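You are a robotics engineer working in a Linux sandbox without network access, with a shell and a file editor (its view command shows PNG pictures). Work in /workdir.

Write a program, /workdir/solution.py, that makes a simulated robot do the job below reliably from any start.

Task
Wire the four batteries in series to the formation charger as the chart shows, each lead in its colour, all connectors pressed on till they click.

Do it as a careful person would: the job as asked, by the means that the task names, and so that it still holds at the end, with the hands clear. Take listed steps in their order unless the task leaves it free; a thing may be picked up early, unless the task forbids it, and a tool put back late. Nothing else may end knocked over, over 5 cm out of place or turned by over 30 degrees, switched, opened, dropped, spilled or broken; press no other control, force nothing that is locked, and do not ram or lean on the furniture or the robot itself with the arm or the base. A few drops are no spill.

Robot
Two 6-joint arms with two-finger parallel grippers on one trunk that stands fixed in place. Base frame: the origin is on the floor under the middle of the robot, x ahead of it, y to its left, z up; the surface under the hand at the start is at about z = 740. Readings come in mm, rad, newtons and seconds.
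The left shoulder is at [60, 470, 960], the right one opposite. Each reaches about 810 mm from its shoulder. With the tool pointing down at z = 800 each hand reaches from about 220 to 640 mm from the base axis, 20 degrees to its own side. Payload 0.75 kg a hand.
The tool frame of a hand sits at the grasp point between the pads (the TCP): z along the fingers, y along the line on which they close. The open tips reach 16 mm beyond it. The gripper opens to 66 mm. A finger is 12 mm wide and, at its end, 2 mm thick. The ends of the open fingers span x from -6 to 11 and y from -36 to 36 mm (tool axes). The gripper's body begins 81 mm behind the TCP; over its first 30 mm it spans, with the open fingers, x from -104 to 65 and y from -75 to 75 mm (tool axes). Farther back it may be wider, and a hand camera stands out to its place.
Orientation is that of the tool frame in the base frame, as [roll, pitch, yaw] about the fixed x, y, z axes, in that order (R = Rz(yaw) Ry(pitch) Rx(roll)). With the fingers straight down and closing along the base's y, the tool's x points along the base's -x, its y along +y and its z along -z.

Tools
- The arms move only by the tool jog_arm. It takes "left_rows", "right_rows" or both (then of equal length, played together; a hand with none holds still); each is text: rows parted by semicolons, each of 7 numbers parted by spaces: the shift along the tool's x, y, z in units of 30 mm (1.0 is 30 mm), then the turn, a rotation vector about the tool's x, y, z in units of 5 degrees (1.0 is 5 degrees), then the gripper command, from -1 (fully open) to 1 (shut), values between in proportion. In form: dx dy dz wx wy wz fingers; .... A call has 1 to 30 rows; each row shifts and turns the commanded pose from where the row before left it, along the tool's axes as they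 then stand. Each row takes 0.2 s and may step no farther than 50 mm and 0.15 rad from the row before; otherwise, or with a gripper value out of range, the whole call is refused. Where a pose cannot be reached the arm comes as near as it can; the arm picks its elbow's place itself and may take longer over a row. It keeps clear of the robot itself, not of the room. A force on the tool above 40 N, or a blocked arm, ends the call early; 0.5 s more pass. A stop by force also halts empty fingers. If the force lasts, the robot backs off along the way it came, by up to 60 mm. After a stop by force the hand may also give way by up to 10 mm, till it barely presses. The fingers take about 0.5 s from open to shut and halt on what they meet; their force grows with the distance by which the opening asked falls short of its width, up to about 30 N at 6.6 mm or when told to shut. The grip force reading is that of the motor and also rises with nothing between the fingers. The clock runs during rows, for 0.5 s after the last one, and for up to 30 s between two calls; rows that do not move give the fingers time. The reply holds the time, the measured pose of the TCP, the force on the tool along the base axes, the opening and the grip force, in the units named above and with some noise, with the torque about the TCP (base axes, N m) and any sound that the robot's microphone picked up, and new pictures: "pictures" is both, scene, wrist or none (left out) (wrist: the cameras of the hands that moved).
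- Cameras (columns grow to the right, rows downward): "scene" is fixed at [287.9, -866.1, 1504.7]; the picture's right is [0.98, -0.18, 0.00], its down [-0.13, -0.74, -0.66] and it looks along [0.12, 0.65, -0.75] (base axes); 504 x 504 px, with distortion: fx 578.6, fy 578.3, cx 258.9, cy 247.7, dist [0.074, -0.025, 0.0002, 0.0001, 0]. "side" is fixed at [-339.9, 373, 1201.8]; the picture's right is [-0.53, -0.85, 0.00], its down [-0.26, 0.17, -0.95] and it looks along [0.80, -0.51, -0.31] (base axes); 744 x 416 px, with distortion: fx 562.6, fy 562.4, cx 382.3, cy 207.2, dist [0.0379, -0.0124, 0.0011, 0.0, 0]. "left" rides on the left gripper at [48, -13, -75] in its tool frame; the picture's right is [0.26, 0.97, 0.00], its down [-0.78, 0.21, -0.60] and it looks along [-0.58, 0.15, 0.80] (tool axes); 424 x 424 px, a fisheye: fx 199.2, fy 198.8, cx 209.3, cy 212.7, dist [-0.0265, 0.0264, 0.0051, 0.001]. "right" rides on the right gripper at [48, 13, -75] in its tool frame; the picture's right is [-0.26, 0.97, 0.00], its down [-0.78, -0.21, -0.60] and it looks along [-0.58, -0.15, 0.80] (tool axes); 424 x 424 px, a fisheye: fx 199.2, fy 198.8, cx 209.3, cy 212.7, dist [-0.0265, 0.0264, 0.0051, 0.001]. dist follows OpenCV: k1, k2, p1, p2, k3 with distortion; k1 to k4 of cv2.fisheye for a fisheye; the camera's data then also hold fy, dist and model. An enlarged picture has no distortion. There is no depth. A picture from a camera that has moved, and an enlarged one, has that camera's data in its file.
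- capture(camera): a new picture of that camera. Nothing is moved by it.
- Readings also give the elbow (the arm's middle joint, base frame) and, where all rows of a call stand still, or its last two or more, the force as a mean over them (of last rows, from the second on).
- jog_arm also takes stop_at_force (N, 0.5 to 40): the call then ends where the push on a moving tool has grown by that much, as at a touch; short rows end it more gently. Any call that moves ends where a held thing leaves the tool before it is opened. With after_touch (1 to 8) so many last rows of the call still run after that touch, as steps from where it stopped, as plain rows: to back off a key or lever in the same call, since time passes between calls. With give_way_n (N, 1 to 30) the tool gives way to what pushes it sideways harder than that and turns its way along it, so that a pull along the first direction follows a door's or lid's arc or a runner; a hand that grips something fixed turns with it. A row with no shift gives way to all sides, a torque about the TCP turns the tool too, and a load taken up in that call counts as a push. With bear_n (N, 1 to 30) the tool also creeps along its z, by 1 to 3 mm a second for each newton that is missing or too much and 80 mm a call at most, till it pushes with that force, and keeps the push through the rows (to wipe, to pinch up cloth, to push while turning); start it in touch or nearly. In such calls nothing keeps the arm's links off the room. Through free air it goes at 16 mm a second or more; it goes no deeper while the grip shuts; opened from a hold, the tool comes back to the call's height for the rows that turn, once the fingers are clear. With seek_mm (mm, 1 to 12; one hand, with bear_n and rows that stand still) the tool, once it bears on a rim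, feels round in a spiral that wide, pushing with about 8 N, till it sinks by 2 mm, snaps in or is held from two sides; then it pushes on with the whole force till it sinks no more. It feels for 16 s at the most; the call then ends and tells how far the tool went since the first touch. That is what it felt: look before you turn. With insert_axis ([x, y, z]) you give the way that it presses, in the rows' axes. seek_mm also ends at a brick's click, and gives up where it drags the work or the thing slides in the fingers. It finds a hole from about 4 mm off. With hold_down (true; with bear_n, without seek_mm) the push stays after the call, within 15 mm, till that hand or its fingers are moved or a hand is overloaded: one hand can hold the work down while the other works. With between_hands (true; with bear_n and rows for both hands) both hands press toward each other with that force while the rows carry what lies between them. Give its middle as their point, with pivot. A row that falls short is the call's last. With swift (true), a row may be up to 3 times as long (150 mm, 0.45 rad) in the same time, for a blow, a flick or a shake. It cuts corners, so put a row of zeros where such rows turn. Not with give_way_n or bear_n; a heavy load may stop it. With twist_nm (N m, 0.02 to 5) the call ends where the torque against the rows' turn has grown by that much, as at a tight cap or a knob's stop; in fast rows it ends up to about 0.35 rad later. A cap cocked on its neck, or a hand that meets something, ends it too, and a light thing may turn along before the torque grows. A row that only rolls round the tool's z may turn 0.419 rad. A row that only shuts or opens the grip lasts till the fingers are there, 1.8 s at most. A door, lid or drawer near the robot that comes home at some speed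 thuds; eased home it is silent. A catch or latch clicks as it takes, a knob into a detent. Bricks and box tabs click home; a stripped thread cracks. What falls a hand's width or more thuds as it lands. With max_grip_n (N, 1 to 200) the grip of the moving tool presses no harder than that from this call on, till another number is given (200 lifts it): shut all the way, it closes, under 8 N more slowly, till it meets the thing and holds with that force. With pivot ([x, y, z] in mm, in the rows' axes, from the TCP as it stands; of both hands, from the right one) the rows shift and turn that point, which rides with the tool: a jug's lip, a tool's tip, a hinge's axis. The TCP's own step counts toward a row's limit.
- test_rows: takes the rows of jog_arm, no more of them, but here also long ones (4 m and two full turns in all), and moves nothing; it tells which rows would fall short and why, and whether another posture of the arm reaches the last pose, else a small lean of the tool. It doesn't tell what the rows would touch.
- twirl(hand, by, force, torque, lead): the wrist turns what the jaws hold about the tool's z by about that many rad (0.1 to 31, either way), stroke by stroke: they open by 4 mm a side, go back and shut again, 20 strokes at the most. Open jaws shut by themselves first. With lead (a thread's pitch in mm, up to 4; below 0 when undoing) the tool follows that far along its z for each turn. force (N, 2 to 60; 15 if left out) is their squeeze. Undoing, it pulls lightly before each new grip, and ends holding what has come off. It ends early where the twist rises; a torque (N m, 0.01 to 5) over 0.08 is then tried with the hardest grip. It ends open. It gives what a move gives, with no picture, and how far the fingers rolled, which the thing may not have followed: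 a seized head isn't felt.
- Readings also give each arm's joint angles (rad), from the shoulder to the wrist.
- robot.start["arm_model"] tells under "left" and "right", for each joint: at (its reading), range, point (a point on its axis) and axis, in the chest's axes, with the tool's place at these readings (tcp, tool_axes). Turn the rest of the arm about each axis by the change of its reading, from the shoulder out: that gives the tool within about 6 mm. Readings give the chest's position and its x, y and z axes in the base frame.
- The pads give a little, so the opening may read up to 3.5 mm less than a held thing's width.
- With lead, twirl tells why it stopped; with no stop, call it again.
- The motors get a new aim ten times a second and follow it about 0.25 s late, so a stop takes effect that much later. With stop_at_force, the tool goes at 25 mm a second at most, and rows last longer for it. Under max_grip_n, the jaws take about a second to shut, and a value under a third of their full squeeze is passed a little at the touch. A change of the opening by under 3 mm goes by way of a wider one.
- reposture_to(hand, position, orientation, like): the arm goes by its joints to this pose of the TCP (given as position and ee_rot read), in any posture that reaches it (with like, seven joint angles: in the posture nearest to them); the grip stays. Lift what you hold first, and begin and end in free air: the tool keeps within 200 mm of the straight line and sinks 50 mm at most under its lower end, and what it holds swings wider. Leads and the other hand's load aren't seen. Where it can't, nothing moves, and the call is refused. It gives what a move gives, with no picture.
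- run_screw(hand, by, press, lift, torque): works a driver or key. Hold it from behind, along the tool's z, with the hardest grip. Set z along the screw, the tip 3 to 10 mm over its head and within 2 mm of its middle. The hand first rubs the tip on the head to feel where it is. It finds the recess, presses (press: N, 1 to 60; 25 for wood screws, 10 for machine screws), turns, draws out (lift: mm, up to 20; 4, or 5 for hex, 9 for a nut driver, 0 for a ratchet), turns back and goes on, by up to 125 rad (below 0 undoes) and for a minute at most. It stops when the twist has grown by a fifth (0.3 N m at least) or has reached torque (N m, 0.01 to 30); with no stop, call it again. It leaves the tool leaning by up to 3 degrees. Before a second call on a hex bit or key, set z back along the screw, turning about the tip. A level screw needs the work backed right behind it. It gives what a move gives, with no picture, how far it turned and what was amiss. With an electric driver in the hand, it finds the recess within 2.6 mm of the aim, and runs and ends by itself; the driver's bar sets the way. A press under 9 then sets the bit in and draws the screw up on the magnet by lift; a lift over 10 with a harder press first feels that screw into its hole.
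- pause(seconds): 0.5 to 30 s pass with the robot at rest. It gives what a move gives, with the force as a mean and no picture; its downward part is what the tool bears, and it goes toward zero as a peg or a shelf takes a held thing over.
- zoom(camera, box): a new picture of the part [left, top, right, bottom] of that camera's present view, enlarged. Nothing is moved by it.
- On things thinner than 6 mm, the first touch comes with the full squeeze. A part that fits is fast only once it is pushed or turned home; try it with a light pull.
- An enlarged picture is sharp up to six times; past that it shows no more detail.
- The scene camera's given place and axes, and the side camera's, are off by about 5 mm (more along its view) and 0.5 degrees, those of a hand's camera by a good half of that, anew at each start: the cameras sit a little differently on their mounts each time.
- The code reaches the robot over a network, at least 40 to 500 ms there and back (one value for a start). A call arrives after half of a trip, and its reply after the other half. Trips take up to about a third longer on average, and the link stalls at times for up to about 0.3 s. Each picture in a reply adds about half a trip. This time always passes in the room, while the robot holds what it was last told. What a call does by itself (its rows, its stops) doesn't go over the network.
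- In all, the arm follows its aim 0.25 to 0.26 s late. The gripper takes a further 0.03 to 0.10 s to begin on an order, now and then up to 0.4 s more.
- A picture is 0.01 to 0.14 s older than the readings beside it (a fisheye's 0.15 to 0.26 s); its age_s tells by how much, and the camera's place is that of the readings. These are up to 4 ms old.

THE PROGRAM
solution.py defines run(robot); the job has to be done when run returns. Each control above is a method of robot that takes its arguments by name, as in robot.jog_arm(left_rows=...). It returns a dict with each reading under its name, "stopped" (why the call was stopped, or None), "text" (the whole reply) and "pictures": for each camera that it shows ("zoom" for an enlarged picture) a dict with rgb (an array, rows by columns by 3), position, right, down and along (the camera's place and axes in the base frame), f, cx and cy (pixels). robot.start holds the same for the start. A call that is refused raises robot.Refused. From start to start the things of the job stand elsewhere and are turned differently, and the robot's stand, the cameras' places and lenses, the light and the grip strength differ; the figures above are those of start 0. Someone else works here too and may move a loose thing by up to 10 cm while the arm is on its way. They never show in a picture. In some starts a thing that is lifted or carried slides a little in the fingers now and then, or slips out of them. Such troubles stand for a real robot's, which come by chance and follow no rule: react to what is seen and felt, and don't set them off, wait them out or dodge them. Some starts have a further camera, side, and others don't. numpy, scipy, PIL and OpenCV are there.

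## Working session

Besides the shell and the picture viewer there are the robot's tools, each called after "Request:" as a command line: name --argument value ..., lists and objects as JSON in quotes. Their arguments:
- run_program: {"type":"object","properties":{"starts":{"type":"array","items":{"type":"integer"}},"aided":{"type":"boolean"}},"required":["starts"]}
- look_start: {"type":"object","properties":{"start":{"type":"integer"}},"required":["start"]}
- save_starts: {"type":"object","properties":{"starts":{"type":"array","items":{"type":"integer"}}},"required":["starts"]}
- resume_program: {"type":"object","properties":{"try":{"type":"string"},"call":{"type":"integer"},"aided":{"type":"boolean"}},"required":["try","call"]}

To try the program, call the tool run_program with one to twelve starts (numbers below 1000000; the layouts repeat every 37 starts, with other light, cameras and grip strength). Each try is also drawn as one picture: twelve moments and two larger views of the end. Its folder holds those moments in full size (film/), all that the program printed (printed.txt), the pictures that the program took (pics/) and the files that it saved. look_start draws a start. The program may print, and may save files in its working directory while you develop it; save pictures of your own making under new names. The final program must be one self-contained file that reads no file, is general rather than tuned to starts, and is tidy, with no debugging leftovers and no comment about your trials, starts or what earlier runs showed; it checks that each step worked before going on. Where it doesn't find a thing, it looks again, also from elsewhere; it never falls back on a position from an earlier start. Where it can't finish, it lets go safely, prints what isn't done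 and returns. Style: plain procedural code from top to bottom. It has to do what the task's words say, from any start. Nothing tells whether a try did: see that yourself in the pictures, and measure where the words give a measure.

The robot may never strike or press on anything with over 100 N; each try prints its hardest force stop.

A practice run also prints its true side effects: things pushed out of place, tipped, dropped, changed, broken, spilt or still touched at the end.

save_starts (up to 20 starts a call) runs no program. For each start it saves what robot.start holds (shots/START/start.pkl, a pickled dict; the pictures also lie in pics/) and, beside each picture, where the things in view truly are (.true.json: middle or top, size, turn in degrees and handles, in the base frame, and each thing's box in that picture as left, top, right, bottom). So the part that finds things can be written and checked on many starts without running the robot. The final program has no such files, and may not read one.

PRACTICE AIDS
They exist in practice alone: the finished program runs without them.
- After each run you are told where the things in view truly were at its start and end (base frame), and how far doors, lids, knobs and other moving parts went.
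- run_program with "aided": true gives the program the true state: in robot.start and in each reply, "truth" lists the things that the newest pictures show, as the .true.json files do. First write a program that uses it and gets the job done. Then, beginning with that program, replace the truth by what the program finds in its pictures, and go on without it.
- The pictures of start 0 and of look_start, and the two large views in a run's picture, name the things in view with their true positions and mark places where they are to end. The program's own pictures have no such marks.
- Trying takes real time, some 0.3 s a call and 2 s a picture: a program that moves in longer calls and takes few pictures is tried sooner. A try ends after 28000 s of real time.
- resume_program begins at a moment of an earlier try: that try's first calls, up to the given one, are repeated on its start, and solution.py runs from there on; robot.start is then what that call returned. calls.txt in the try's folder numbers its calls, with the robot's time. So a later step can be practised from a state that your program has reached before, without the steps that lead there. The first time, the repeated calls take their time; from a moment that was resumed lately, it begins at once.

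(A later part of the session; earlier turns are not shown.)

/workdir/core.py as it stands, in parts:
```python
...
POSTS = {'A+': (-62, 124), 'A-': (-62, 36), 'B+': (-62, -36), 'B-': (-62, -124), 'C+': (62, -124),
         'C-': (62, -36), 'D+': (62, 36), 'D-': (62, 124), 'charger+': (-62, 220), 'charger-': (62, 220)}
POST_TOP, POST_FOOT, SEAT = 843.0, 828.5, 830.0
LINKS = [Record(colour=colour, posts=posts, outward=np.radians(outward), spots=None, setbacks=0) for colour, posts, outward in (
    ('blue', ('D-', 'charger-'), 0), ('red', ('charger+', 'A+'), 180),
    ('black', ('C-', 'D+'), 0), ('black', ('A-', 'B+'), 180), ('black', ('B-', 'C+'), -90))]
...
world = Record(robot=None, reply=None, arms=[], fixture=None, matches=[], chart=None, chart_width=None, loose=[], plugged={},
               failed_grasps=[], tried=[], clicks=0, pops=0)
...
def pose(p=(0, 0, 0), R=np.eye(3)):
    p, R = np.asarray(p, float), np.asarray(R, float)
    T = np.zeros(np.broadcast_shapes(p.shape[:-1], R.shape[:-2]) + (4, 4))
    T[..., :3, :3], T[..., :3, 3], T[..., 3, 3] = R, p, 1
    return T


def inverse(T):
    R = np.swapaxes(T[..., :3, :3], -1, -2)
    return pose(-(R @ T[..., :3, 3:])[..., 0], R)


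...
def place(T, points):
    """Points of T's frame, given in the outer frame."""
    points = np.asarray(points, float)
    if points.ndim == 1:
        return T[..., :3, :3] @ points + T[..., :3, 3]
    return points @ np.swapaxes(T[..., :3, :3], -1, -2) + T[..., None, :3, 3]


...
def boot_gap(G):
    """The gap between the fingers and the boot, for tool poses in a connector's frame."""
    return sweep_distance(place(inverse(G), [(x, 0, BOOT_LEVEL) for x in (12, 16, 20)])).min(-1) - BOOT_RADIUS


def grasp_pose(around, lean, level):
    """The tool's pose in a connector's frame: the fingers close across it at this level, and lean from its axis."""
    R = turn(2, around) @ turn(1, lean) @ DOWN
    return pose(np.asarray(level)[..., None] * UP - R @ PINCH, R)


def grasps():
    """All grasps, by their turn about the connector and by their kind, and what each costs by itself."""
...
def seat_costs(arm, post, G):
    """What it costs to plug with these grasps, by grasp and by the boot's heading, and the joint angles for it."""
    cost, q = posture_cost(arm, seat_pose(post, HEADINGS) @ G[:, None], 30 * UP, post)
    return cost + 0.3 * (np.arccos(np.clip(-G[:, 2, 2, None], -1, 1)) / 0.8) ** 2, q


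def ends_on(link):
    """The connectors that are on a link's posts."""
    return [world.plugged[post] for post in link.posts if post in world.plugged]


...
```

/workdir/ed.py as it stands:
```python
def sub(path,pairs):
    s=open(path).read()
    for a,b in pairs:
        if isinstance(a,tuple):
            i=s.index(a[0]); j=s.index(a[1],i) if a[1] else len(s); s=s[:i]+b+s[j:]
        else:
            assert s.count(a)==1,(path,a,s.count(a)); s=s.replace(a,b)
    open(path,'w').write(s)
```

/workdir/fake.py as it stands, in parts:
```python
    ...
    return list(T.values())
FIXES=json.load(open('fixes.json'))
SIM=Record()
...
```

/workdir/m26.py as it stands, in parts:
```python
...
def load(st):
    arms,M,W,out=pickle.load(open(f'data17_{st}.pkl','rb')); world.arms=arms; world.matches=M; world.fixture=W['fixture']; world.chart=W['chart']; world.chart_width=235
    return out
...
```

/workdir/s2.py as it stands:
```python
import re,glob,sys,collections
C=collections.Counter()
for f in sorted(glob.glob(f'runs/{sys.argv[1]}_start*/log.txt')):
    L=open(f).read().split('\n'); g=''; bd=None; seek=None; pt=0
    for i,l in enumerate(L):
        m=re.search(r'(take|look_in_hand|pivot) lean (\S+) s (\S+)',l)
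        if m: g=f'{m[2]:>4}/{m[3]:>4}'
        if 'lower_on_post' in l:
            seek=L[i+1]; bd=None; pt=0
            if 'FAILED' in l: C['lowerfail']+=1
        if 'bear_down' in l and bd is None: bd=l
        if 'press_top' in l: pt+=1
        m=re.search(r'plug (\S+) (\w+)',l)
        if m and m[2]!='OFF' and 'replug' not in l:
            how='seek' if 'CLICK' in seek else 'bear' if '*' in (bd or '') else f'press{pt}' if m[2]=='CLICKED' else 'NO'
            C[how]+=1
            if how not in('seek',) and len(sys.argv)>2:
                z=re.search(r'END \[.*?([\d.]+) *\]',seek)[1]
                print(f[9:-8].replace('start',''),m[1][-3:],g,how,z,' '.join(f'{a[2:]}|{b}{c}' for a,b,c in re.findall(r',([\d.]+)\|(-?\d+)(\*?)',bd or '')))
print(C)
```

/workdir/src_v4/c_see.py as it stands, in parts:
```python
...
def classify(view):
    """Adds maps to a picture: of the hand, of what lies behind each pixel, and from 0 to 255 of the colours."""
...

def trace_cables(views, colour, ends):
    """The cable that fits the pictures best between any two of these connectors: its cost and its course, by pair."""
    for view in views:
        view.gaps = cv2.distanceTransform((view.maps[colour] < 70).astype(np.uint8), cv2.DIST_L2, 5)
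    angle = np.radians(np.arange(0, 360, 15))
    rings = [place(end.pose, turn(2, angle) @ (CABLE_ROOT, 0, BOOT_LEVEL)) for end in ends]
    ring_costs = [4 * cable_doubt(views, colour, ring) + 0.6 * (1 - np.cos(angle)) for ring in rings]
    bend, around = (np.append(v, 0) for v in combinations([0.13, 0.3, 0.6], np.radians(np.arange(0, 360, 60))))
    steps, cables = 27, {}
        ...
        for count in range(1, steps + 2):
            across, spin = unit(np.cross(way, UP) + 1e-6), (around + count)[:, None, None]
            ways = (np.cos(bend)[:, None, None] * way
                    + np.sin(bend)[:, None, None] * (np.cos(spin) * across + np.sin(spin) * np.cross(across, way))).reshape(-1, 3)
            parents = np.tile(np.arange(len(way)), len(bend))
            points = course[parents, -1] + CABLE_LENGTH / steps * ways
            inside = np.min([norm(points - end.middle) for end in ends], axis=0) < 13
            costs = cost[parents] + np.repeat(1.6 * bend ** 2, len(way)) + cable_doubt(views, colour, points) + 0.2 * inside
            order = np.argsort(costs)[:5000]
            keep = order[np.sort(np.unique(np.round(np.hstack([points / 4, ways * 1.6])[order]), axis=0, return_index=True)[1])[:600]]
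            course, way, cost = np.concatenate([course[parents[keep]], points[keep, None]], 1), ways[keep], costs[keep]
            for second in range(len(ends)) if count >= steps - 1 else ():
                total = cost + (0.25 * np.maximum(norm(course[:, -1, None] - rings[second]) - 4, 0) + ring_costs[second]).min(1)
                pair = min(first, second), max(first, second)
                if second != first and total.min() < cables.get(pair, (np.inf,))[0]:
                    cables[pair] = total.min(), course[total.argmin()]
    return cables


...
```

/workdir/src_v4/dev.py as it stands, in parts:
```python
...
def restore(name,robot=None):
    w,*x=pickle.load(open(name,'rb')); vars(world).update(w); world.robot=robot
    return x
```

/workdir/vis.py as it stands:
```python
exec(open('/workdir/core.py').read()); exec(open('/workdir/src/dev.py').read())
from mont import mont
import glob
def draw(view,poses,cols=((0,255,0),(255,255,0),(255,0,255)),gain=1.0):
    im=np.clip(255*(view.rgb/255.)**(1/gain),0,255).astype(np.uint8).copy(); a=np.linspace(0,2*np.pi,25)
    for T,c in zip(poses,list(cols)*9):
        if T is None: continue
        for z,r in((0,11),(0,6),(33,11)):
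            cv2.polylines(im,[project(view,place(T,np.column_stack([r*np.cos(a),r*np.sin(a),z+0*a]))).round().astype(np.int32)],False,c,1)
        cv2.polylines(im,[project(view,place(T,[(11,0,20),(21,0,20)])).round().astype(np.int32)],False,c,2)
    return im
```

```bash
cd /workdir && python3 s2.py 026 v | awk '{$1=$1};1' | grep -v ' bear ' | cut -c1-90; python3 s2.py 026 v | awk '{$1=$1};1' | grep ' bear ' | awk '{print NF}' | sort | uniq -c
```

```text
37 er+ -0/10.3 press1 834.7 4.7|2 4.7|5 4.4|7 3.3|12
37 er- 12/ 7.6 press1 833.8 3.9|0 3.9|3 3.8|5 2.4|12
37 D- 51/ 6.6 press1 835.4 8.5|1 8.5|7 6.7|11 4.2|14
37 C- 24/13.3 press1 835.2 5.3|3 5.2|8 4.9|9 3.8|13
37 D+ 44/30.0 press1 835. 5.1|0 5.1|5 4.7|9 4.2|13
38 er- 0/ 7.8 press1 831. 1.3|0 1.1|3 0.9|8 0.9|11
38 D- 44/31.0 press1 834.4 4.4|0 4.4|4 3.9|9 2.7|12
38 er+ -0/10.1 press1 834. 4.2|1 3.9|4 2.9|11 2.8|12
38 C- 24/14.2 press2 834.5 4.5|0 4.3|3 4.4|5 4.2|6
38 B+ 12/11.2 press1 833.3 3.4|-0 4.2|5 2.6|10 2.4|13
40 D- 44/30.3 press1 833.6 2.5|12 2.6|10 2.3|12 1.5|13
40 A+ 51/ 7.5 NO 835.9 6.0|0 5.9|5 5.0|10 4.3|12
40 A+ -0/10.5 press1 832.8 2.8|0 2.8|4 2.2|8 1.1|13
40 C- 35/12.8 press1 832.2 2.6|1 2.5|5 0.9|11 0.1|13
40 C- -24/11.9 press1 833.2 3.5|0 3.2|9 3.2|7 3.2|7
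40 C- -24/12.2 press2 835.9 5.9|0 4.2|10 4.1|10 3.6|12
40 C- -24/10.5 press1 834.3 4.5|-0 4.5|-2 4.1|8 3.2|12
40 B- -12/29.3 press1 832.7 2.9|0 2.8|-0 2.7|6 2.7|4
40 C+ -12/ 9.8 press1 834.3 4.3|0 4.0|4 3.7|7 3.5|11
41 er- -12/11.0 press1 835.5 5.8|-1 5.7|1 5.6|5 4.4|10
41 D- 51/29.9 press1 835.1 5.7|1 5.8|5 4.6|10 3.6|14
41 er+ -24/13.7 press1 834.7 4.9|-2 5.0|3 4.7|10 4.1|12
41 C+ 70/ 6.8 press1 833.8 3.8|6 3.7|19 3.8|15 3.9|25
41 C- 26/11.4 press1 833.3 3.4|-1 3.5|4 3.5|9 3.3|14
42 er- 12/10.4 press1 833.3 3.4|-2 3.3|2 3.3|7 2.8|12
42 B+ 12/ 9.8 press1 833.3 3.3|1 3.1|5 2.6|8 1.6|11
42 A- -70/ 4.4 press1 831.7 1.9|7 1.7|15 1.5|18 1.5|22
48 er- -24/10.6 press1 834.4 4.4|-0 4.3|4 3.9|8 2.3|12
48 A+ -80/ 4.7 press1 831.8 1.8|-0 1.6|9 1.5|13 1.5|16
48 B+ 0/ 9.2 press1 833.9 4.0|-1 3.9|4 3.0|12 0.2|11
48 B+ 0/ 7.6 press1 835.2 5.2|3 5.2|3 5.1|7 4.0|10
51 er- 12/13.0 press1 833.9 3.8|0 3.9|2 3.8|8 3.6|8
51 er+ 12/14.7 press1 836.2 6.2|-0 6.2|4 6.2|8 5.6|10
51 C- -12/10.1 press1 834.5 4.6|-1 4.6|3 4.0|8 3.0|11
51 D+ 51/13.3 NO 834. 4.1|-1 4.1|5 2.9|11 2.9|7
51 D+ -24/ 9.6 NO 834.2 4.5|-0 4.4|5 4.2|7 3.0|11
51 B+ 0/10.0 press1 833.9 4.0|-1 4.0|2 3.9|9 3.9|6
53 er- -1/10.3 press1 834.1 4.1|-1 3.5|9 3.3|10 3.0|12
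53 C- 12/13.4 press1 833.5 3.8|-3 3.7|3 3.3|7 3.3|7
53 D+ -51/29.6 press1 835.5 5.4|2 5.4|4 4.9|10 3.9|12
53 B+ -0/12.0 press1 832.3 2.4|-3 2.4|2 2.1|7 1.9|8
53 A- -70/ 4.6 press1 835.5 5.5|-2 5.4|8 4.4|11 2.8|15
56 er- 12/11.8 press1 833.9 4.1|-2 4.0|5 4.1|-1 4.0|8
56 er+ -12/10.8 press1 834.3 4.3|-2 4.3|2 4.2|2 3.5|10
56 A+ 51/29.9 press1 834.5 4.4|-1 4.3|1 3.9|8 3.1|12
56 C- -0/10.2 press1 834.3 4.3|-1 4.3|1 4.1|7 3.0|11
56 D+ 51/ 4.1 press1 834.6 4.7|3 4.6|7 4.2|11 2.1|13
56 B+ 27/14.8 press1 833.9 3.9|-0 3.8|6 3.1|11 0.8|10
56 B+ -0/11.4 press1 834.1 4.2|-2 3.9|8 3.0|12 2.5|13
56 B+ 0/ 8.6 press1 834.6 4.5|-0 4.5|8 4.0|10 3.3|14
56 C+ -0/ 8.8 press1 835.4 5.5|-1 5.4|1 5.4|3 1.7|11
64 C- 35/ 7.7 NO 834.5 4.7|-1 4.6|4 4.4|8 3.0|13
64 C- 35/11.1 NO 834.8 4.9|1 4.9|5 4.2|10 3.0|13
64 C- 35/11.2 NO 831. 1.1|-1 1.2|-1 0.7|9 0.7|7
64 C- -34/10.7 NO 830.2 0.4|-0 0.3|7 0.0|9 9.6|13
64 C- -35/11.8 NO 830.6 0.9|-2 1.0|3 0.7|8 0.8|6
64 C- -35/11.7 NO 830.4 0.5|-1 0.5|2 0.3|8 0.0|6
64 B- -0/ 9.0 press1 832.9 3.1|-1 3.0|4 2.8|8 9.5|12
64 C- -35/10.7 NO 836.5 8.7|0 7.8|5 7.5|9 6.6|14
67 C- -24/10.1 press1 833.6 3.7|-1 2.9|9 2.9|7 2.7|11
67 C- 24/10.9 press1 836.7 7.1|-2 7.0|4 6.4|7 6.2|9
67 C- 24/ 9.9 press1 834.7 4.8|1 4.7|3 4.8|4 4.1|12
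67 C- 24/10.5 press1 835.2 5.2|-0 5.3|4 5.3|4 5.5|5
67 A- 45/31.6 press2 833.9 4.1|-0 4.0|2 4.0|8 3.0|11
67 B- 0/11.4 press1 834.9 4.9|1 4.7|9 4.4|9 3.6|12
70 er- -24/10.0 press2 834.9 5.2|-3 5.1|3 5.1|4 4.5|6
70 er+ -25/ 9.1 NO 836.5 6.8|-0 7.0|1 6.7|5 6.0|10
70 er+ 63/ 7.0 press1 837.1 7.0|1 6.6|4 5.2|9 3.9|15
70 A- -81/30.2 press1 836.2 6.2|3 6.1|7 5.9|10 5.3|13
70 B- -1/10.7 press1 834.4 4.5|-1 4.3|3 4.0|9 2.2|14
70 if -112/ 6.0 NO 834.4 4.5|-1 4.3|3 4.0|9 2.2|14
Counter({'press1': 55, 'seek': 45, 'bear': 20, 'lowerfail': 12, 'NO': 12, 'press2': 4})
      1 10
      2 7
      2 8
     15 9
```

```bash
cd /workdir && cp -r src src_v5 && cat > s3.py <<'EOF'
exec(open('vis.py').read()); import json,collections
V,T=restore('runs/026_start41/0318_find_black.pkl')
for a in world.arms: a.offset=np.zeros(6)
fx=json.load(open('fixes.json')); 
cnt=collections.Counter(tuple(v) for v in (fx.values() if isinstance(fx,dict) else fx)); print(cnt)
order=['charger-','D-','charger+','A+','C-','D+','B+','A-','B-','C+']
leans=[44,51,57,63,70,80]
K=grasps()
for s in (5.5,8,11):
    print('boot gap s',s,[ (l,[round(float(boot_gap(grasp_pose(np.radians(a),np.radians(l),s))),1) for a in (90,70,50)]) for l in (44,51,57,63,70,-51,-57,-63,-70)])
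for f in sorted(cnt):
    world.fixture=pose((*f,0)); world.chart=world.fixture@pose((170,50,0)); world.loose=[]
    out=[]
    for p in ('D-','A+','D+','A-','C+'):
        world.plugged={q:1 for q in order[:order.index(p)]}
        G=grasp_pose(0,np.radians(leans+[-l for l in leans]),5.5)
        c=np.min([seat_costs(a,p,G)[0].min(1) for a in world.arms[(p not in('D-','A+')):][:1]],0)
        out.append(p+' '+''.join('-' if not np.isfinite(v) else str(min(9,int(v*2))) for v in c[:6])+'/'+''.join('-' if not np.isfinite(v) else str(min(9,int(v*2))) for v in c[6:]))
    print(f,cnt[f],'  '.join(out))
EOF
python3 s3.py
```

```text
Counter({(475, -100): 8, (475, 0): 4, (525, -100): 4, (425, -100): 4, (425, -150): 3, (425, 0): 3, (425, -200): 3, (475, -150): 2, (475, -50): 2, (525, -50): 1, (475, -200): 1, (525, 0): 1, (525, -150): 1})
boot gap s 5.5 [(44, [-1.2, -6.7, -6.1]), (51, [0.1, -4.9, -6.1]), (57, [1.2, -3.3, -6.2]), (63, [2.1, -1.9, -5.4]), (70, [3.1, -0.2, -3.2]), (-51, [-1.5, 1.9, 5.2]), (-57, [-0.3, 2.9, 5.9]), (-63, [0.8, 3.7, 6.5]), (-70, [2.0, 4.5, 6.9])]
boot gap s 8 [(44, [-2.6, -8.1, -6.3]), (51, [-1.4, -6.4, -6.3]), (57, [-0.6, -5.1, -6.3]), (63, [0.2, -3.8, -6.3]), (70, [1.0, -2.3, -5.2]), (-51, [-2.9, 0.6, 3.9]), (-57, [-1.9, 1.3, 4.4]), (-63, [-0.9, 1.9, 4.7]), (-70, [0.0, 2.5, 4.9])]
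boot gap s 11 [(44, [-4.2, -7.8, -6.4]), (51, [-3.3, -7.7, -6.4]), (57, [-2.7, -7.2, -6.4]), (63, [-2.1, -6.1, -6.4]), (70, [-1.5, -4.8, -6.4]), (-51, [-4.5, -1.1, 2.3]), (-57, [-3.8, -0.6, 2.5]), (-63, [-3.1, -0.2, 2.6]), (-70, [-2.3, 0.2, 2.7])]
(425, -200) 3 D- 1225--/01246-  A+ 14788-/01112-  D+ 1124--/013---  A- 013---/01111-  C+ 01111-/011112
(425, -150) 3 D- 0124--/01346-  A+ 1-788-/01112-  D+ 0124--/013---  A- 023---/01111-  C+ 01111-/011112
(425, -100) 4 D- 0124--/01346-  A+ 12888-/01111-  D+ 0124--/013---  A- 14----/01111-  C+ 01111-/011112
(425, 0) 3 D- 0124--/0136--  A+ 01112-/01111-  D+ 0124--/013---  A- 2-----/01112-  C+ 01111-/011112
(475, -200) 1 D- 1-----/01246-  A+ 01112-/011125  D+ 1124--/013---  A- 01111-/011112  C+ 01111-/011112
(475, -150) 2 D- 1125--/01356-  A+ 01112-/011125  D+ 0124--/013---  A- 01111-/011112  C+ 01111-/011112
(475, -100) 8 D- 0124--/01357-  A+ 01111-/011116  D+ 0124--/013---  A- 01111-/011113  C+ 01111-/011112
(475, -50) 2 D- 0124--/01357-  A+ 01111-/011112  D+ 0124--/013---  A- 01112-/011123  C+ 01112-/011122
(475, 0) 4 D- 0124--/013---  A+ 01111-/011112  D+ 0235--/013---  A- 01112-/011123  C+ 01112-/011122
(525, -150) 1 D- 1-36--/013-7-  A+ 01112-/011122  D+ 0124--/013---  A- 01111-/011112  C+ 01111-/011112
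(525, -100) 4 D- 0124--/014-7-  A+ 01112-/011122  D+ 0124--/013---  A- 01112-/011112  C+ 01112-/011122
(525, -50) 1 D- 0124--/01368-  A+ 01111-/011112  D+ 0124--/014---  A- 01112-/011122  C+ 01112-/011122
(525, 0) 1 D- 0124--/013---  A+ 01111-/011112  D+ 14----/113---  A- 01112-/011122  C+ 01112-/011123
```

```bash
cd /workdir && python3 - <<'EOF'
from ed import sub
sub('src/c_see.py',[("""            order = np.argsort(costs)[:5000]
            keep = order[np.sort(np.unique(np.round(np.hstack([points / 4, ways * 1.6])[order]), axis=0, return_index=True)[1])[:600]]
""","""            keep = np.flatnonzero(ranks(costs, np.hstack([points / 4, ways * 1.6])) == 0)
            keep = keep[np.argsort(costs[keep] + RANKW * ranks(costs[keep], points[keep] / CELL))[:BEAM]]
"""),
("def trace_cables(views, colour, ends):","""RANKW, CELL, BEAM = 0.15, 30, 600


def ranks(costs, places):
    \"\"\"For each of these, how many that cost less lie in the same cell of a unit grid.\"\"\"
    cells = np.round(places).astype(np.int64) @ 601 ** np.arange(places.shape[1], dtype=np.int64)
    order, rank = np.lexsort((costs, cells)), np.zeros(len(costs))
    rank[order] = np.arange(len(costs)) - np.searchsorted(cells[order], cells[order])
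    return rank


def trace_cables(views, colour, ends):""")])
EOF
./build.sh >/dev/null; cat > s4.py <<'EOF'
exec(open('vis.py').read()); import sys
loc=lambda p:place(inverse(world.fixture),p)
for f in sys.argv[2:]:
    V,T=restore(f); col=f.split('_')[-1][:-4]
    for v in V: v.arm=[a for a in world.arms if a.name==v.arm.name][0]; classify(v)
    loose=[c for c in world.loose if c.colour==col]
    ends=loose+[ends_on(l)[0] for l in LINKS if l.colour==col and len(ends_on(l))==1]
    print(f[5:-15],' '.join(f'{i}:{loc(e.middle)[0]:.0f},{loc(e.middle)[1]:.0f}' for i,e in enumerate(ends)))
    for RANKW,CELL,BEAM in eval(sys.argv[1]):
        t=time.time(); cab=trace_cables(V,col,ends)
        print('  ',RANKW,CELL,BEAM,f'{time.time()-t:.1f}s',' '.join(f'{k[0]}{k[1]}:{v[0]:.0f}' for k,v in sorted(cab.items(),key=lambda x:x[1][0])[:8]))
EOF
OMP_NUM_THREADS=1 python3 s4.py "[(0,30,600),(0.15,30,600),(0.4,30,1000),(0.1,50,1000)]" runs/026_start41/0{273,318,371}_find_black.pkl $(ls runs/026_start64/*find_black.pkl | head -4) $(ls runs/026_start40/*find_black.pkl | head -4)
```

```text
026_start41/0273 0:-99,-284 1:51,-231 2:-150,-201 3:17,-361 4:-137,-360 5:11,-249
   0 30 600 2.6s 12:2 34:2 01:4 25:5 05:6 03:17 45:22 23:23
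   0.15 30 600 2.6s 34:2 12:2 01:5 05:5 25:6 15:9 03:15 45:18
   0.4 30 1000 4.2s 12:2 34:2 05:5 25:5 01:6 02:8 03:9 15:9
   0.1 50 1000 4.5s 12:2 34:2 25:5 01:5 05:6 15:6 24:9 45:12
026_start41/0318 0:-137,-360 1:11,-225 2:-151,-196 3:42,-203 4:18,-361 5:62,-36
   0 30 600 3.8s 23:2 12:2 04:2 13:27 01:28 15:28 24:31 03:33
   0.15 30 600 4.6s 04:2 23:3 12:4 35:7 15:7 13:19 01:27 24:28
   0.4 30 1000 6.5s 04:2 23:4 12:4 15:6 35:6 13:12 34:13 14:15
   0.1 50 1000 6.1s 04:2 12:2 23:3 35:6 15:7 13:16 01:25 24:29
026_start41/0371 0:40,-202 1:-137,-360 2:19,-361 3:34,-157
   0 30 600 3.2s 12:2 03:11 01:36 23:44 13:45 02:56
   0.15 30 600 3.4s 12:2 03:13 01:35 13:42 02:42 23:43
   0.4 30 1000 5.6s 12:2 03:11 01:30 13:36 23:37 02:40
   0.1 50 1000 5.5s 12:2 03:10 01:35 13:40 23:40 02:43
026_start64/0320 0:-151,-384 1:53,-339 2:-152,-273 3:81,-173 4:55,-229 5:-53,-176
   0 30 600 3.4s 24:2 35:3 01:4 23:9 12:17 45:19 04:21 25:27
   0.15 30 600 4.9s 24:3 35:4 01:4 45:6 23:10 12:10 04:15 05:21
   0.4 30 1000 4.7s 24:3 01:4 35:4 45:5 13:9 23:10 12:10 14:13
   0.1 50 1000 4.9s 24:3 35:3 01:4 12:7 13:8 23:9 45:9 25:10
026_start64/0362 0:-151,-383 1:53,-340 2:-48,-183 3:50,-175 4:79,-178 5:62,-36
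   0 30 600 2.7s 01:4 03:30 04:34 25:36 02:36 45:37 35:39 23:40
   0.15 30 600 2.8s 01:4 23:5 35:7 24:9 45:12 25:13 34:24 03:28
   0.4 30 1000 5.7s 01:4 23:5 34:6 35:6 45:8 25:9 24:10 14:13
   0.1 50 1000 4.5s 23:3 01:4 24:4 34:5 35:6 25:6 45:8 14:11
026_start64/0429 0:53,-339 1:-151,-383 2:113,-185 3:-25,-202 4:14,-203 5:62,-36
   0 30 600 2.9s 01:4 35:6 45:7 25:15 24:20 14:22 34:25 13:25
   0.15 30 600 2.6s 01:4 23:5 25:7 34:8 45:8 35:8 13:10 14:16
   0.4 30 1000 4.2s 01:4 23:6 45:7 25:7 34:7 35:8 24:9 13:10
   0.1 50 1000 4.2s 01:4 23:6 24:6 25:7 45:8 35:9 04:10 34:10
026_start64/0463 0:-151,-383 1:53,-340 2:105,-184 3:-41,-199 4:8,-201 5:62,-36
   0 30 600 2.5s 01:4 04:26 03:32 02:33 35:37 45:38 34:38 23:38
   0.15 30 600 2.9s 01:4 23:5 25:6 45:9 34:10 35:13 24:16 04:24
   0.4 30 1000 5.7s 01:4 23:5 25:6 24:7 45:8 34:11 35:12 03:13
   0.1 50 1000 5.7s 01:4 34:6 23:6 24:8 25:8 45:15 35:18 13:18
026_start40/0317 0:-142,-328 1:-145,-278 2:62,-284 3:-14,-190 4:108,-132 5:82,-169
   0 30 600 4.0s 13:4 03:4 12:5 02:5 34:11 15:19 05:21 35:27
   0.15 30 600 2.8s 13:4 03:4 35:5 12:5 02:6 34:7 23:9 01:17
   0.4 30 1000 5.8s 13:4 03:4 12:5 02:6 34:6 35:6 45:8 23:9
   0.1 50 1000 5.9s 13:4 03:4 12:5 02:5 35:8 23:8 45:9 34:9
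026_start40/0395 0:-141,-328 1:63,-284 2:17,-201 3:113,-130 4:85,-169 5:62,-36
   0 30 600 3.8s 01:4 02:26 23:33 04:34 25:36 35:37 34:38 12:39
   0.15 30 600 3.2s 01:4 34:6 23:6 45:8 24:8 02:10 25:14 35:20
   0.4 30 1000 5.2s 01:4 23:6 34:6 24:6 45:8 25:12 35:13 14:14
   0.1 50 1000 5.2s 01:4 23:6 45:7 24:8 35:9 12:11 13:13 25:15
026_start40/0445 0:-142,-328 1:62,-284 2:4,-199 3:109,-132 4:84,-168 5:62,-36
   0 30 600 3.1s 01:4 23:11 24:26 02:28 34:29 35:32 04:35 12:35
   0.15 30 600 2.7s 01:4 02:9 24:10 45:11 23:11 35:12 12:12 34:17
   0.4 30 1000 4.9s 01:4 24:5 23:8 34:8 45:8 35:9 25:10 02:14
   0.1 50 1000 4.3s 01:4 24:5 45:7 23:8 34:10 12:10 25:11 35:12
026_start40/0483 0:-142,-328 1:62,-284 2:79,-213 3:108,-125 4:81,-174 5:62,-36
   0 30 600 2.7s 01:4 25:22 02:25 23:29 04:33 35:35 34:37 45:42
   0.15 30 600 2.7s 01:4 25:7 13:7 45:9 24:11 35:11 23:16 14:18
   0.4 30 1000 4.3s 01:4 45:7 25:7 23:7 24:7 13:7 34:8 35:11
   0.1 50 1000 4.2s 01:4 25:6 13:6 34:6 24:7 35:8 45:8 23:15
```

```bash
cd /workdir; wc -l src/*.py; cat src/a_base.py
```

```text
   370 src/a_base.py
   129 src/b_air.py
   147 src/b_cal.py
   408 src/c_see.py
   229 src/d_plan.py
    27 src/dev.py
   232 src/e_act.py
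   150 src/exp.py
   154 src/f_job.py
   120 src/hooks.py
    19 src/x1.py
    36 src/z_run.py
  2021 total
"""Wires four batteries in series to the formation charger.

Each arm first calibrates itself on the batteries' yellow vent caps. Then the program looks for the
connectors, picks them up one by one, presses each on its post till it clicks and checks the result.
Lengths are in mm and angles in rad; a pose is a 4 x 4 matrix.
"""
from types import SimpleNamespace as Record

import cv2
import numpy as np
from scipy.optimize import least_squares
from scipy.spatial import cKDTree
from scipy.spatial.transform import Rotation

TABLE = 740.0

# The battery tray and the charger, in their own frame: its origin is on the floor under the tray's middle.
CAPS = np.array([(x, side * (31.3 + 19.5 * k), 829.2) for x in (-23, 23) for side in (-1, 1) for k in range(6)])
POSTS = {'A+': (-62, 124), 'A-': (-62, 36), 'B+': (-62, -36), 'B-': (-62, -124), 'C+': (62, -124),
         'C-': (62, -36), 'D+': (62, 36), 'D-': (62, 124), 'charger+': (-62, 220), 'charger-': (62, 220)}
POST_TOP, POST_FOOT, SEAT = 843.0, 828.5, 830.0
LINKS = [Record(colour=colour, posts=posts, outward=np.radians(outward), spots=None, setbacks=0) for colour, posts, outward in (
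    ('blue', ('D-', 'charger-'), 0), ('red', ('charger+', 'A+'), 180),
    ('black', ('C-', 'D+'), 0), ('black', ('A-', 'B+'), 180), ('black', ('B-', 'C+'), -90))]
LOOKOUTS = {'right': [(-110, -170), (0, -200), (120, -170), (170, -340), (20, -370), (-120, -340)],
            'left': [(-115, 250), (-110, 410), (0, 335), (90, 420), (120, 250)],
            'strips': [(-120, -30), (-120, 130), (140, 130), (140, -30)]}
BLOCKS = [((-97, -162, TABLE), (97, 162, 777)), ((-84, -136, TABLE), (84, 136, 826)),
          ((-30, -150, TABLE), (30, 150, 831)), ((-98, 186, TABLE), (98, 314, 827))]
BENCH = (-188, -470), (420, 485)
NEIGHBOURS = [((-200, -900, 0), (500, -474, 775)), ((70, -900, 0), (500, -520, 870)), ((240, -1100, 0), (500, -595, 1010)),
              ((-200, 540, 0), (500, 900, 770)), ((-200, 600, 0), (500, 1000, 900))]

# A connector, in its own frame: z runs from the mouth to the top, x along the boot that holds the cable.
RADIUS, HEIGHT, BOOT_LEVEL, BOOT_RADIUS, BOOT_END = 11.0, 33.0, 20.0, 3.6, 21.0
CABLE_ROOT, CABLE_LENGTH, CABLE_HANGS = 18.0, 220.0, (24.0, 0.0, BOOT_LEVEL)
COLOURS = ('black', 'red', 'blue')
MOST_SETBACKS = 4

# The arms
JOINT_LOW = np.array([-2.95, -1.70, 0.42, -2.95, 0.25, -2.95])
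JOINT_HIGH = np.array([2.95, 1.21, 2.90, 2.95, 2.10, 2.95])
UPPER_ARM, FOREARM, HAND = np.array([60.0, 0.0, 300.0]), 300.0, 199.7
JOINT_SAG = np.array([0.0, 4.0, 2.5, 11.0, 5.0, 0.0]) / 1e5
JOINT_PLAY = np.array([0.002, 0.013, 0.007, 0.0015, 0.0022, 0.0022])
JOINT_STIFFNESS = np.array([76e3, 275e3, 300e3, 50e3, 115e3, 30e3])
DOWN = np.diag([-1.0, 1.0, -1.0])
UP = np.array([0.0, 0.0, 1.0])
FULL_OPENING, PICK_OPENING = 66.0, 31.0
PINCH, TOP_PINCH = np.array([2.9, 0.0, 12.7]), 30.2
HEADINGS = np.radians(np.arange(0, 360, 7.5))
FINGER_DEPTHS = [0, 4, 9, 15, 22, 32, 43, 55, 68, 80]

world = Record(robot=None, reply=None, arms=[], fixture=None, matches=[], chart=None, chart_width=None, loose=[], plugged={},
               failed_grasps=[], tried=[], clicks=0, pops=0)


# ---------------------------------------------------------------- geometry

def unit(v):
    return v / (np.linalg.norm(v, axis=-1, keepdims=True) + 1e-12)


def norm(v):
    return np.linalg.norm(v, axis=-1)


def turn(axis, angle):
    """Rotation matrices about the x, y or z axis (0, 1, 2)."""
    angle = np.asarray(angle, float)
    i, j = (axis + 1) % 3, (axis + 2) % 3
    R = np.zeros(angle.shape + (3, 3))
    R[..., axis, axis] = 1
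    R[..., i, i] = R[..., j, j] = np.cos(angle)
    R[..., j, i] = np.sin(angle)
    R[..., i, j] = -np.sin(angle)
    return R


def pose(p=(0, 0, 0), R=np.eye(3)):
    p, R = np.asarray(p, float), np.asarray(R, float)
    T = np.zeros(np.broadcast_shapes(p.shape[:-1], R.shape[:-2]) + (4, 4))
    T[..., :3, :3], T[..., :3, 3], T[..., 3, 3] = R, p, 1
    return T


def inverse(T):
    R = np.swapaxes(T[..., :3, :3], -1, -2)
    return pose(-(R @ T[..., :3, 3:])[..., 0], R)


def nudge(x):
    """The pose that a shift and a rotation vector make."""
    return pose(x[:3], Rotation.from_rotvec(x[3:6]).as_matrix())


def place(T, points):
    """Points of T's frame, given in the outer frame."""
    points = np.asarray(points, float)
    if points.ndim == 1:
        return T[..., :3, :3] @ points + T[..., :3, 3]
    return points @ np.swapaxes(T[..., :3, :3], -1, -2) + T[..., None, :3, 3]


def shifted(T, shift):
    return pose(T[..., :3, 3] + shift, T[..., :3, :3])


def shifted_to(points, z):
    return np.concatenate([points[..., :2], np.full(points.shape[:-1] + (1,), float(z))], -1)


def combinations(*values):
    return [v.ravel() for v in np.meshgrid(*values, indexing='ij')]


# ---------------------------------------------------------------- kinematics

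def chain(arm, q):
    """The elbow's and the wrist's place and the tool's pose at these joint angles."""
    upper = turn(2, arm.side * q[..., 0]) @ turn(1, q[..., 1])
    fore = upper @ turn(1, q[..., 2])
    R = fore @ turn(2, arm.side * q[..., 3]) @ turn(1, q[..., 4]) @ turn(2, arm.side * q[..., 5])
    elbow = arm.shoulder + upper @ UPPER_ARM
    wrist = elbow + FOREARM * fore[..., 2]
    return elbow, wrist, pose(wrist + HAND * R[..., 2], R)


def forward(arm, q):
    return chain(arm, q)[2]


def solve(arm, T):
    """Joint angles for a tool pose; NaN where it is out of reach."""
    w = T[..., :3, 3] - HAND * T[..., :3, 2] - arm.shoulder
    upper, bend = norm(UPPER_ARM), np.arctan2(UPPER_ARM[0], UPPER_ARM[2])
    azimuth = np.arctan2(w[..., 1], w[..., 0])
    cosine = (norm(w) ** 2 - upper ** 2 - FOREARM ** 2) / (2 * upper * FOREARM)
    elbow = np.arccos(np.where(abs(cosine) <= 1, cosine, np.nan))
    lift = np.arctan2(norm(w[..., :2]), w[..., 2]) - np.arctan2(FOREARM * np.sin(elbow), upper + FOREARM * np.cos(elbow))
    M = np.swapaxes(turn(2, azimuth) @ turn(1, lift + elbow), -1, -2) @ T[..., :3, :3]
    return np.stack([arm.side * azimuth, lift - bend, elbow + bend, arm.side * np.arctan2(M[..., 1, 2], M[..., 0, 2]),
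                     np.arccos(np.clip(M[..., 2, 2], -1, 1)), arm.side * np.arctan2(M[..., 2, 1], -M[..., 2, 0])], -1)


def slack(arm, q):
    """How far the joints are from their limits; negative where a pose can't be taken."""
    read = q - arm.offset
    return np.nan_to_num(np.minimum(read - JOINT_LOW, JOINT_HIGH - read).min(-1), nan=-1.0)


def jacobian(arm, q):
    T, moved = forward(arm, q), forward(arm, q + 1e-5 * np.eye(6))
    spin = Rotation.from_matrix(moved[:, :3, :3] @ T[:3, :3].T).as_rotvec()
    return np.hstack([moved[:, :3, 3] - T[:3, 3], spin]).T / 1e-5


def sag(arm, q):
    """How far the motors' aim has to lead for the hand's weight."""
    height = place(forward(arm, q + 1e-4 * np.eye(7, 6)), (0, 0, -130))[:, 2]
    return JOINT_SAG * (height[:6] - height[6]) / 1e-4


def new_arm(name, start):
    side = -1 if name == 'left' else 1
    right, along = unit(np.array([-0.256 * side, 0.9667, 0])), unit(np.array([-0.5768, -0.1527 * side, 0.8025]))
    down = unit(np.cross(along, right))
    mount = pose((48.2, 12.7 * side, -75), np.column_stack([np.cross(down, along), down, along]))
    shoulder = np.add(start['chest position'], start['arm_model'][name]['point'][1]).round()
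    return Record(name=name, side=side, shoulder=shoulder, mount=mount, mount_error=np.zeros(6), offset=np.zeros(6),
                  read=None, aim=None, way=np.zeros(6), lead=np.zeros(6), play=JOINT_PLAY.copy(), opening=FULL_OPENING,
                  optics=None, parked=False, table_colour=np.array([157.0, 175.0, 152.0]))


def joints(arm):
    """The true joint angles."""
    return arm.read + arm.offset


def tool(arm):
    return forward(arm, joints(arm))


# ---------------------------------------------------------------- motion

def note(reply):
    """Takes in the readings of a reply."""
    world.reply = reply
    world.clicks += 'snap' in str(reply.get('heard'))
    world.pops += 'pop' in str(reply.get('heard'))
    for arm in world.arms:
        R = Rotation.from_euler('xyz', reply[arm.name + '_ee_rot']).as_matrix()
        given = np.delete(reply[arm.name + '_joint angles'], 2)
        q = solve(arm, pose(reply[arm.name + '_position'], R))
        arm.read = q if np.all(abs(q - given) < 0.03) else given
    return reply


def resume(arm):
    """Sets the commanded pose anew, to where the arm stands."""
    reply = world.reply
    arm.aim, arm.way, arm.lead = arm.read, np.zeros(6), np.zeros(6)
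    try:
        note(world.robot.reposture_to(hand=arm.name, position=reply[arm.name + '_position'], orientation=reply[arm.name + '_ee_rot'],
                                      like=reply[arm.name + '_joint angles']))
    except world.robot.Refused:
        arm.aim = arm.read + sag(arm, arm.read)


def send(arm, aims, rest=1):
    """Jogs through these motor aims, one a row; tells whether all rows ran."""
    fingers, arm.parked = f'{1 - 2 * arm.opening / FULL_OPENING:.3f}', False
    rows = []
    for aim in aims:
        step = inverse(forward(arm, arm.aim)) @ forward(arm, aim)
        spin = Rotation.from_matrix(step[:3, :3]).as_rotvec()
        parts = int(max(norm(step[:3, 3]) / 48, norm(spin) / 0.145)) + 1
        for part in range(parts):
            shift = Rotation.from_rotvec(-spin * part / parts).apply(step[:3, 3]) / parts
            rows.append(' '.join(f'{v:.5f}' for v in [*shift / 30, *np.degrees(spin / parts) / 5]) + ' ' + fingers)
        arm.aim = aim
    rows += ['0 0 0 0 0 0 ' + fingers] * rest
    for first in range(0, len(rows), 30):
        if note(world.robot.jog_arm(**{arm.name + '_rows': ';'.join(rows[first:first + 30])}))['stopped']:
            arm.aim, arm.way, arm.lead = arm.read, np.zeros(6), np.zeros(6)
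            return False
    return True


def follow(arm, path, speed=35.0, rest=1, force=None):
    """Moves along a path of true joint angles at `speed` mm a row, with the aim ahead by the joints' sag and friction.

    A move in touch with something gives the `force` to bear down with; a move in free air teaches how far ahead to aim.
    """
    if not np.isfinite(path).all():
        return False
    path, way = np.vstack([joints(arm), path]), arm.way
    T = forward(arm, path)
    spin = Rotation.from_matrix(np.swapaxes(T[:-1, :3, :3], 1, 2) @ T[1:, :3, :3]).magnitude()
    length = np.maximum(np.maximum(norm(np.diff(T[:, :3, 3], axis=0)) / speed, spin / 0.13), abs(np.diff(path, axis=0)).max(1) / 0.15)
    length = np.concatenate([[0], np.cumsum(length + 1e-9)])
    marks = np.linspace(0, length[-1], int(length[-1]) + 2)
    path = np.column_stack([np.interp(marks, length, column) for column in path.T])
    push = -jacobian(arm, path[-1])[2] * force / JOINT_STIFFNESS if force else 0
    aims = []
    for step, q in zip(np.diff(path, axis=0), path[1:]):
        arm.way = np.where(abs(step) > 0.0003, np.sign(step), arm.way)
        aims.append(q - arm.offset + sag(arm, q) + arm.lead + arm.way * arm.play + push)
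    if not send(arm, aims, rest):
        return False
    if force is None:
        if abs(path[-1] - path[0]).max() < 0.1:
            change = 0.3 * (arm.way * way < 0) * arm.way * np.clip(path[-1] - joints(arm), -0.01, 0.01)
            arm.play = np.clip(arm.play + change, 0.3 * JOINT_PLAY, 2.5 * JOINT_PLAY)
        arm.lead = arm.aim - arm.read - sag(arm, joints(arm)) - arm.way * arm.play
        if abs(arm.lead).max() > 0.06:
            resume(arm)
    return True


def straight(arm, goal):
    """The joint path on which the tool goes straight to the pose `goal`."""
    start = tool(arm)
    spin = Rotation.from_matrix(start[:3, :3].T @ goal[:3, :3]).as_rotvec()
    part = np.linspace(0, 1, int(max(norm(goal[:3, 3] - start[:3, 3]) / 8, norm(spin) / 0.05)) + 2)[1:, None]
    return solve(arm, pose(start[:3, 3] + part * (goal[:3, 3] - start[:3, 3]), start[:3, :3] @ Rotation.from_rotvec(part * spin).as_matrix()))


def glide(arm, goal, speed=12.0, rest=1, force=None):
    path = straight(arm, goal)
    if slack(arm, path).min() < -0.09 or abs(np.diff(np.vstack([joints(arm), path]), axis=0)).max() > 0.5:
        return False
    return follow(arm, path, speed, rest, force)


def creep(arm, goal, point, force=None):
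    """A fine step to `goal`, exact for a point of the tool; the wrist spares the stickier joints a change of direction."""
    q, now, weight = joints(arm), tool(arm), np.array([1, 1, 0.6, 40, 40, 40])
    J = jacobian(arm, q)
    J[:3] += np.cross(J[3:].T, now[:3, :3] @ point).T
    error = weight * np.append(place(goal, point) - place(now, point), Rotation.from_matrix(goal[:3, :3] @ now[:3, :3].T).as_rotvec())
    J = weight[:, None] * J
    steps = [np.linalg.solve((J * free).T @ (J * free) + 30 * np.eye(6), (J * free).T @ error)
             for free in np.column_stack(combinations([1, 0], [1, 0], [1, 0], [1], [1], [1]))]
    costs = [norm(J @ step - error) + 0.35 * norm(J[:3] * arm.play * (step * arm.way < -0.0003)).sum() for step in steps]
    return follow(arm, [q + steps[np.argmin(costs)]], 4.0, 1, force)


def settle(arm, goal, point, tolerance):
    """Corrects what the friction has left of the way to `goal`; tells how far off a point of the tool still is."""
    for tries_left in range(4, -1, -1):
        error = norm((place(tool(arm), point) - place(goal, point)) * (1, 1, 0.5))
        if error < tolerance or not tries_left or not creep(arm, goal, point):
            return error


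def grip(arm, opening, rest=2):
    arm.opening = opening
    send(arm, [], rest)
    return world.reply[arm.name + '_width']


# ---------------------------------------------------------------- cameras

def picture_of(arm, picture):
    """A picture of the hand's camera, with the joint angles and the opening at which it was taken."""
    axes = Rotation.from_matrix(np.column_stack([picture[k] for k in ('right', 'down', 'along')])).as_matrix()
    view = Record(arm=arm, rgb=np.asarray(picture['rgb']), read=arm.read, width=world.reply[arm.name + '_width'],
                  lens=inverse(forward(arm, arm.read) @ arm.mount) @ pose(picture['position'], axes),
                  focal=np.array([picture['f'], picture.get('fy', picture['f'])]), middle=np.array([picture['cx'], picture['cy']]) - 0.5,
                  fisheye=np.array(picture['dist']) if picture.get('model') == 'fisheye' else None)
    aim_view(view)
    return view


def aim_view(view):
    view.tool = forward(view.arm, view.read + view.arm.offset)
    view.pose = view.tool @ view.arm.mount @ nudge(view.arm.mount_error) @ view.lens


def capture(arm):
    view = picture_of(arm, world.robot.capture(camera=arm.name)['pictures'][arm.name])
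    arm.optics = view
    return view


def close_up(arm, target, radius):
    """An enlarged picture of the ball of this radius round `target`."""
    local = place(inverse(tool(arm) @ arm.mount @ nudge(arm.mount_error)), target)
    size = np.array(arm.optics.rgb.shape[1::-1])
    half = np.clip(arm.optics.focal[0] * radius / norm(local), 36, 120)
    middle = np.clip(pixels(arm.optics, local), half, size - half)
    box = [int(v) for v in (*(middle - half), *(middle + half))]
    return classify(picture_of(arm, world.robot.zoom(camera=arm.name, box=box)['pictures']['zoom']))


def bent(view, angle):
    k, square = view.fisheye, angle * angle
    return angle * (1 + square * (k[0] + square * (k[1] + square * (k[2] + square * k[3]))))


def pixels(view, local):
    """Where points given in the camera's axes lie in the picture."""
    if view.fisheye is None:
        return local[..., :2] / np.maximum(local[..., 2:], 1e-3) * view.focal + view.middle
    radius = norm(local[..., :2]) + 1e-9
    return local[..., :2] * (bent(view, np.arctan2(radius, local[..., 2])) / radius)[..., None] * view.focal + view.middle


def project(view, points):
    return pixels(view, (points - view.pose[:3, 3]) @ view.pose[:3, :3])


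def rays(view, uv):
    """The directions, in the base frame, in which these pixels look."""
    xy = (np.asarray(uv, float) - view.middle) / view.focal
    if view.fisheye is None:
        local = unit(np.concatenate([xy, np.ones_like(xy[..., :1])], -1))
    else:
        angles = np.linspace(0, 1.6, 400)
        angle = np.interp(norm(xy), bent(view, angles), angles)[..., None]
        local = np.concatenate([unit(xy) * np.sin(angle), np.cos(angle)], -1)
    return local @ view.pose[:3, :3].T


def on_level(view, uv, z):
    direction = rays(view, uv)
    return view.pose[:3, 3] + direction * ((z - view.pose[2, 3]) / np.minimum(direction[..., 2], -1e-3))[..., None]
```

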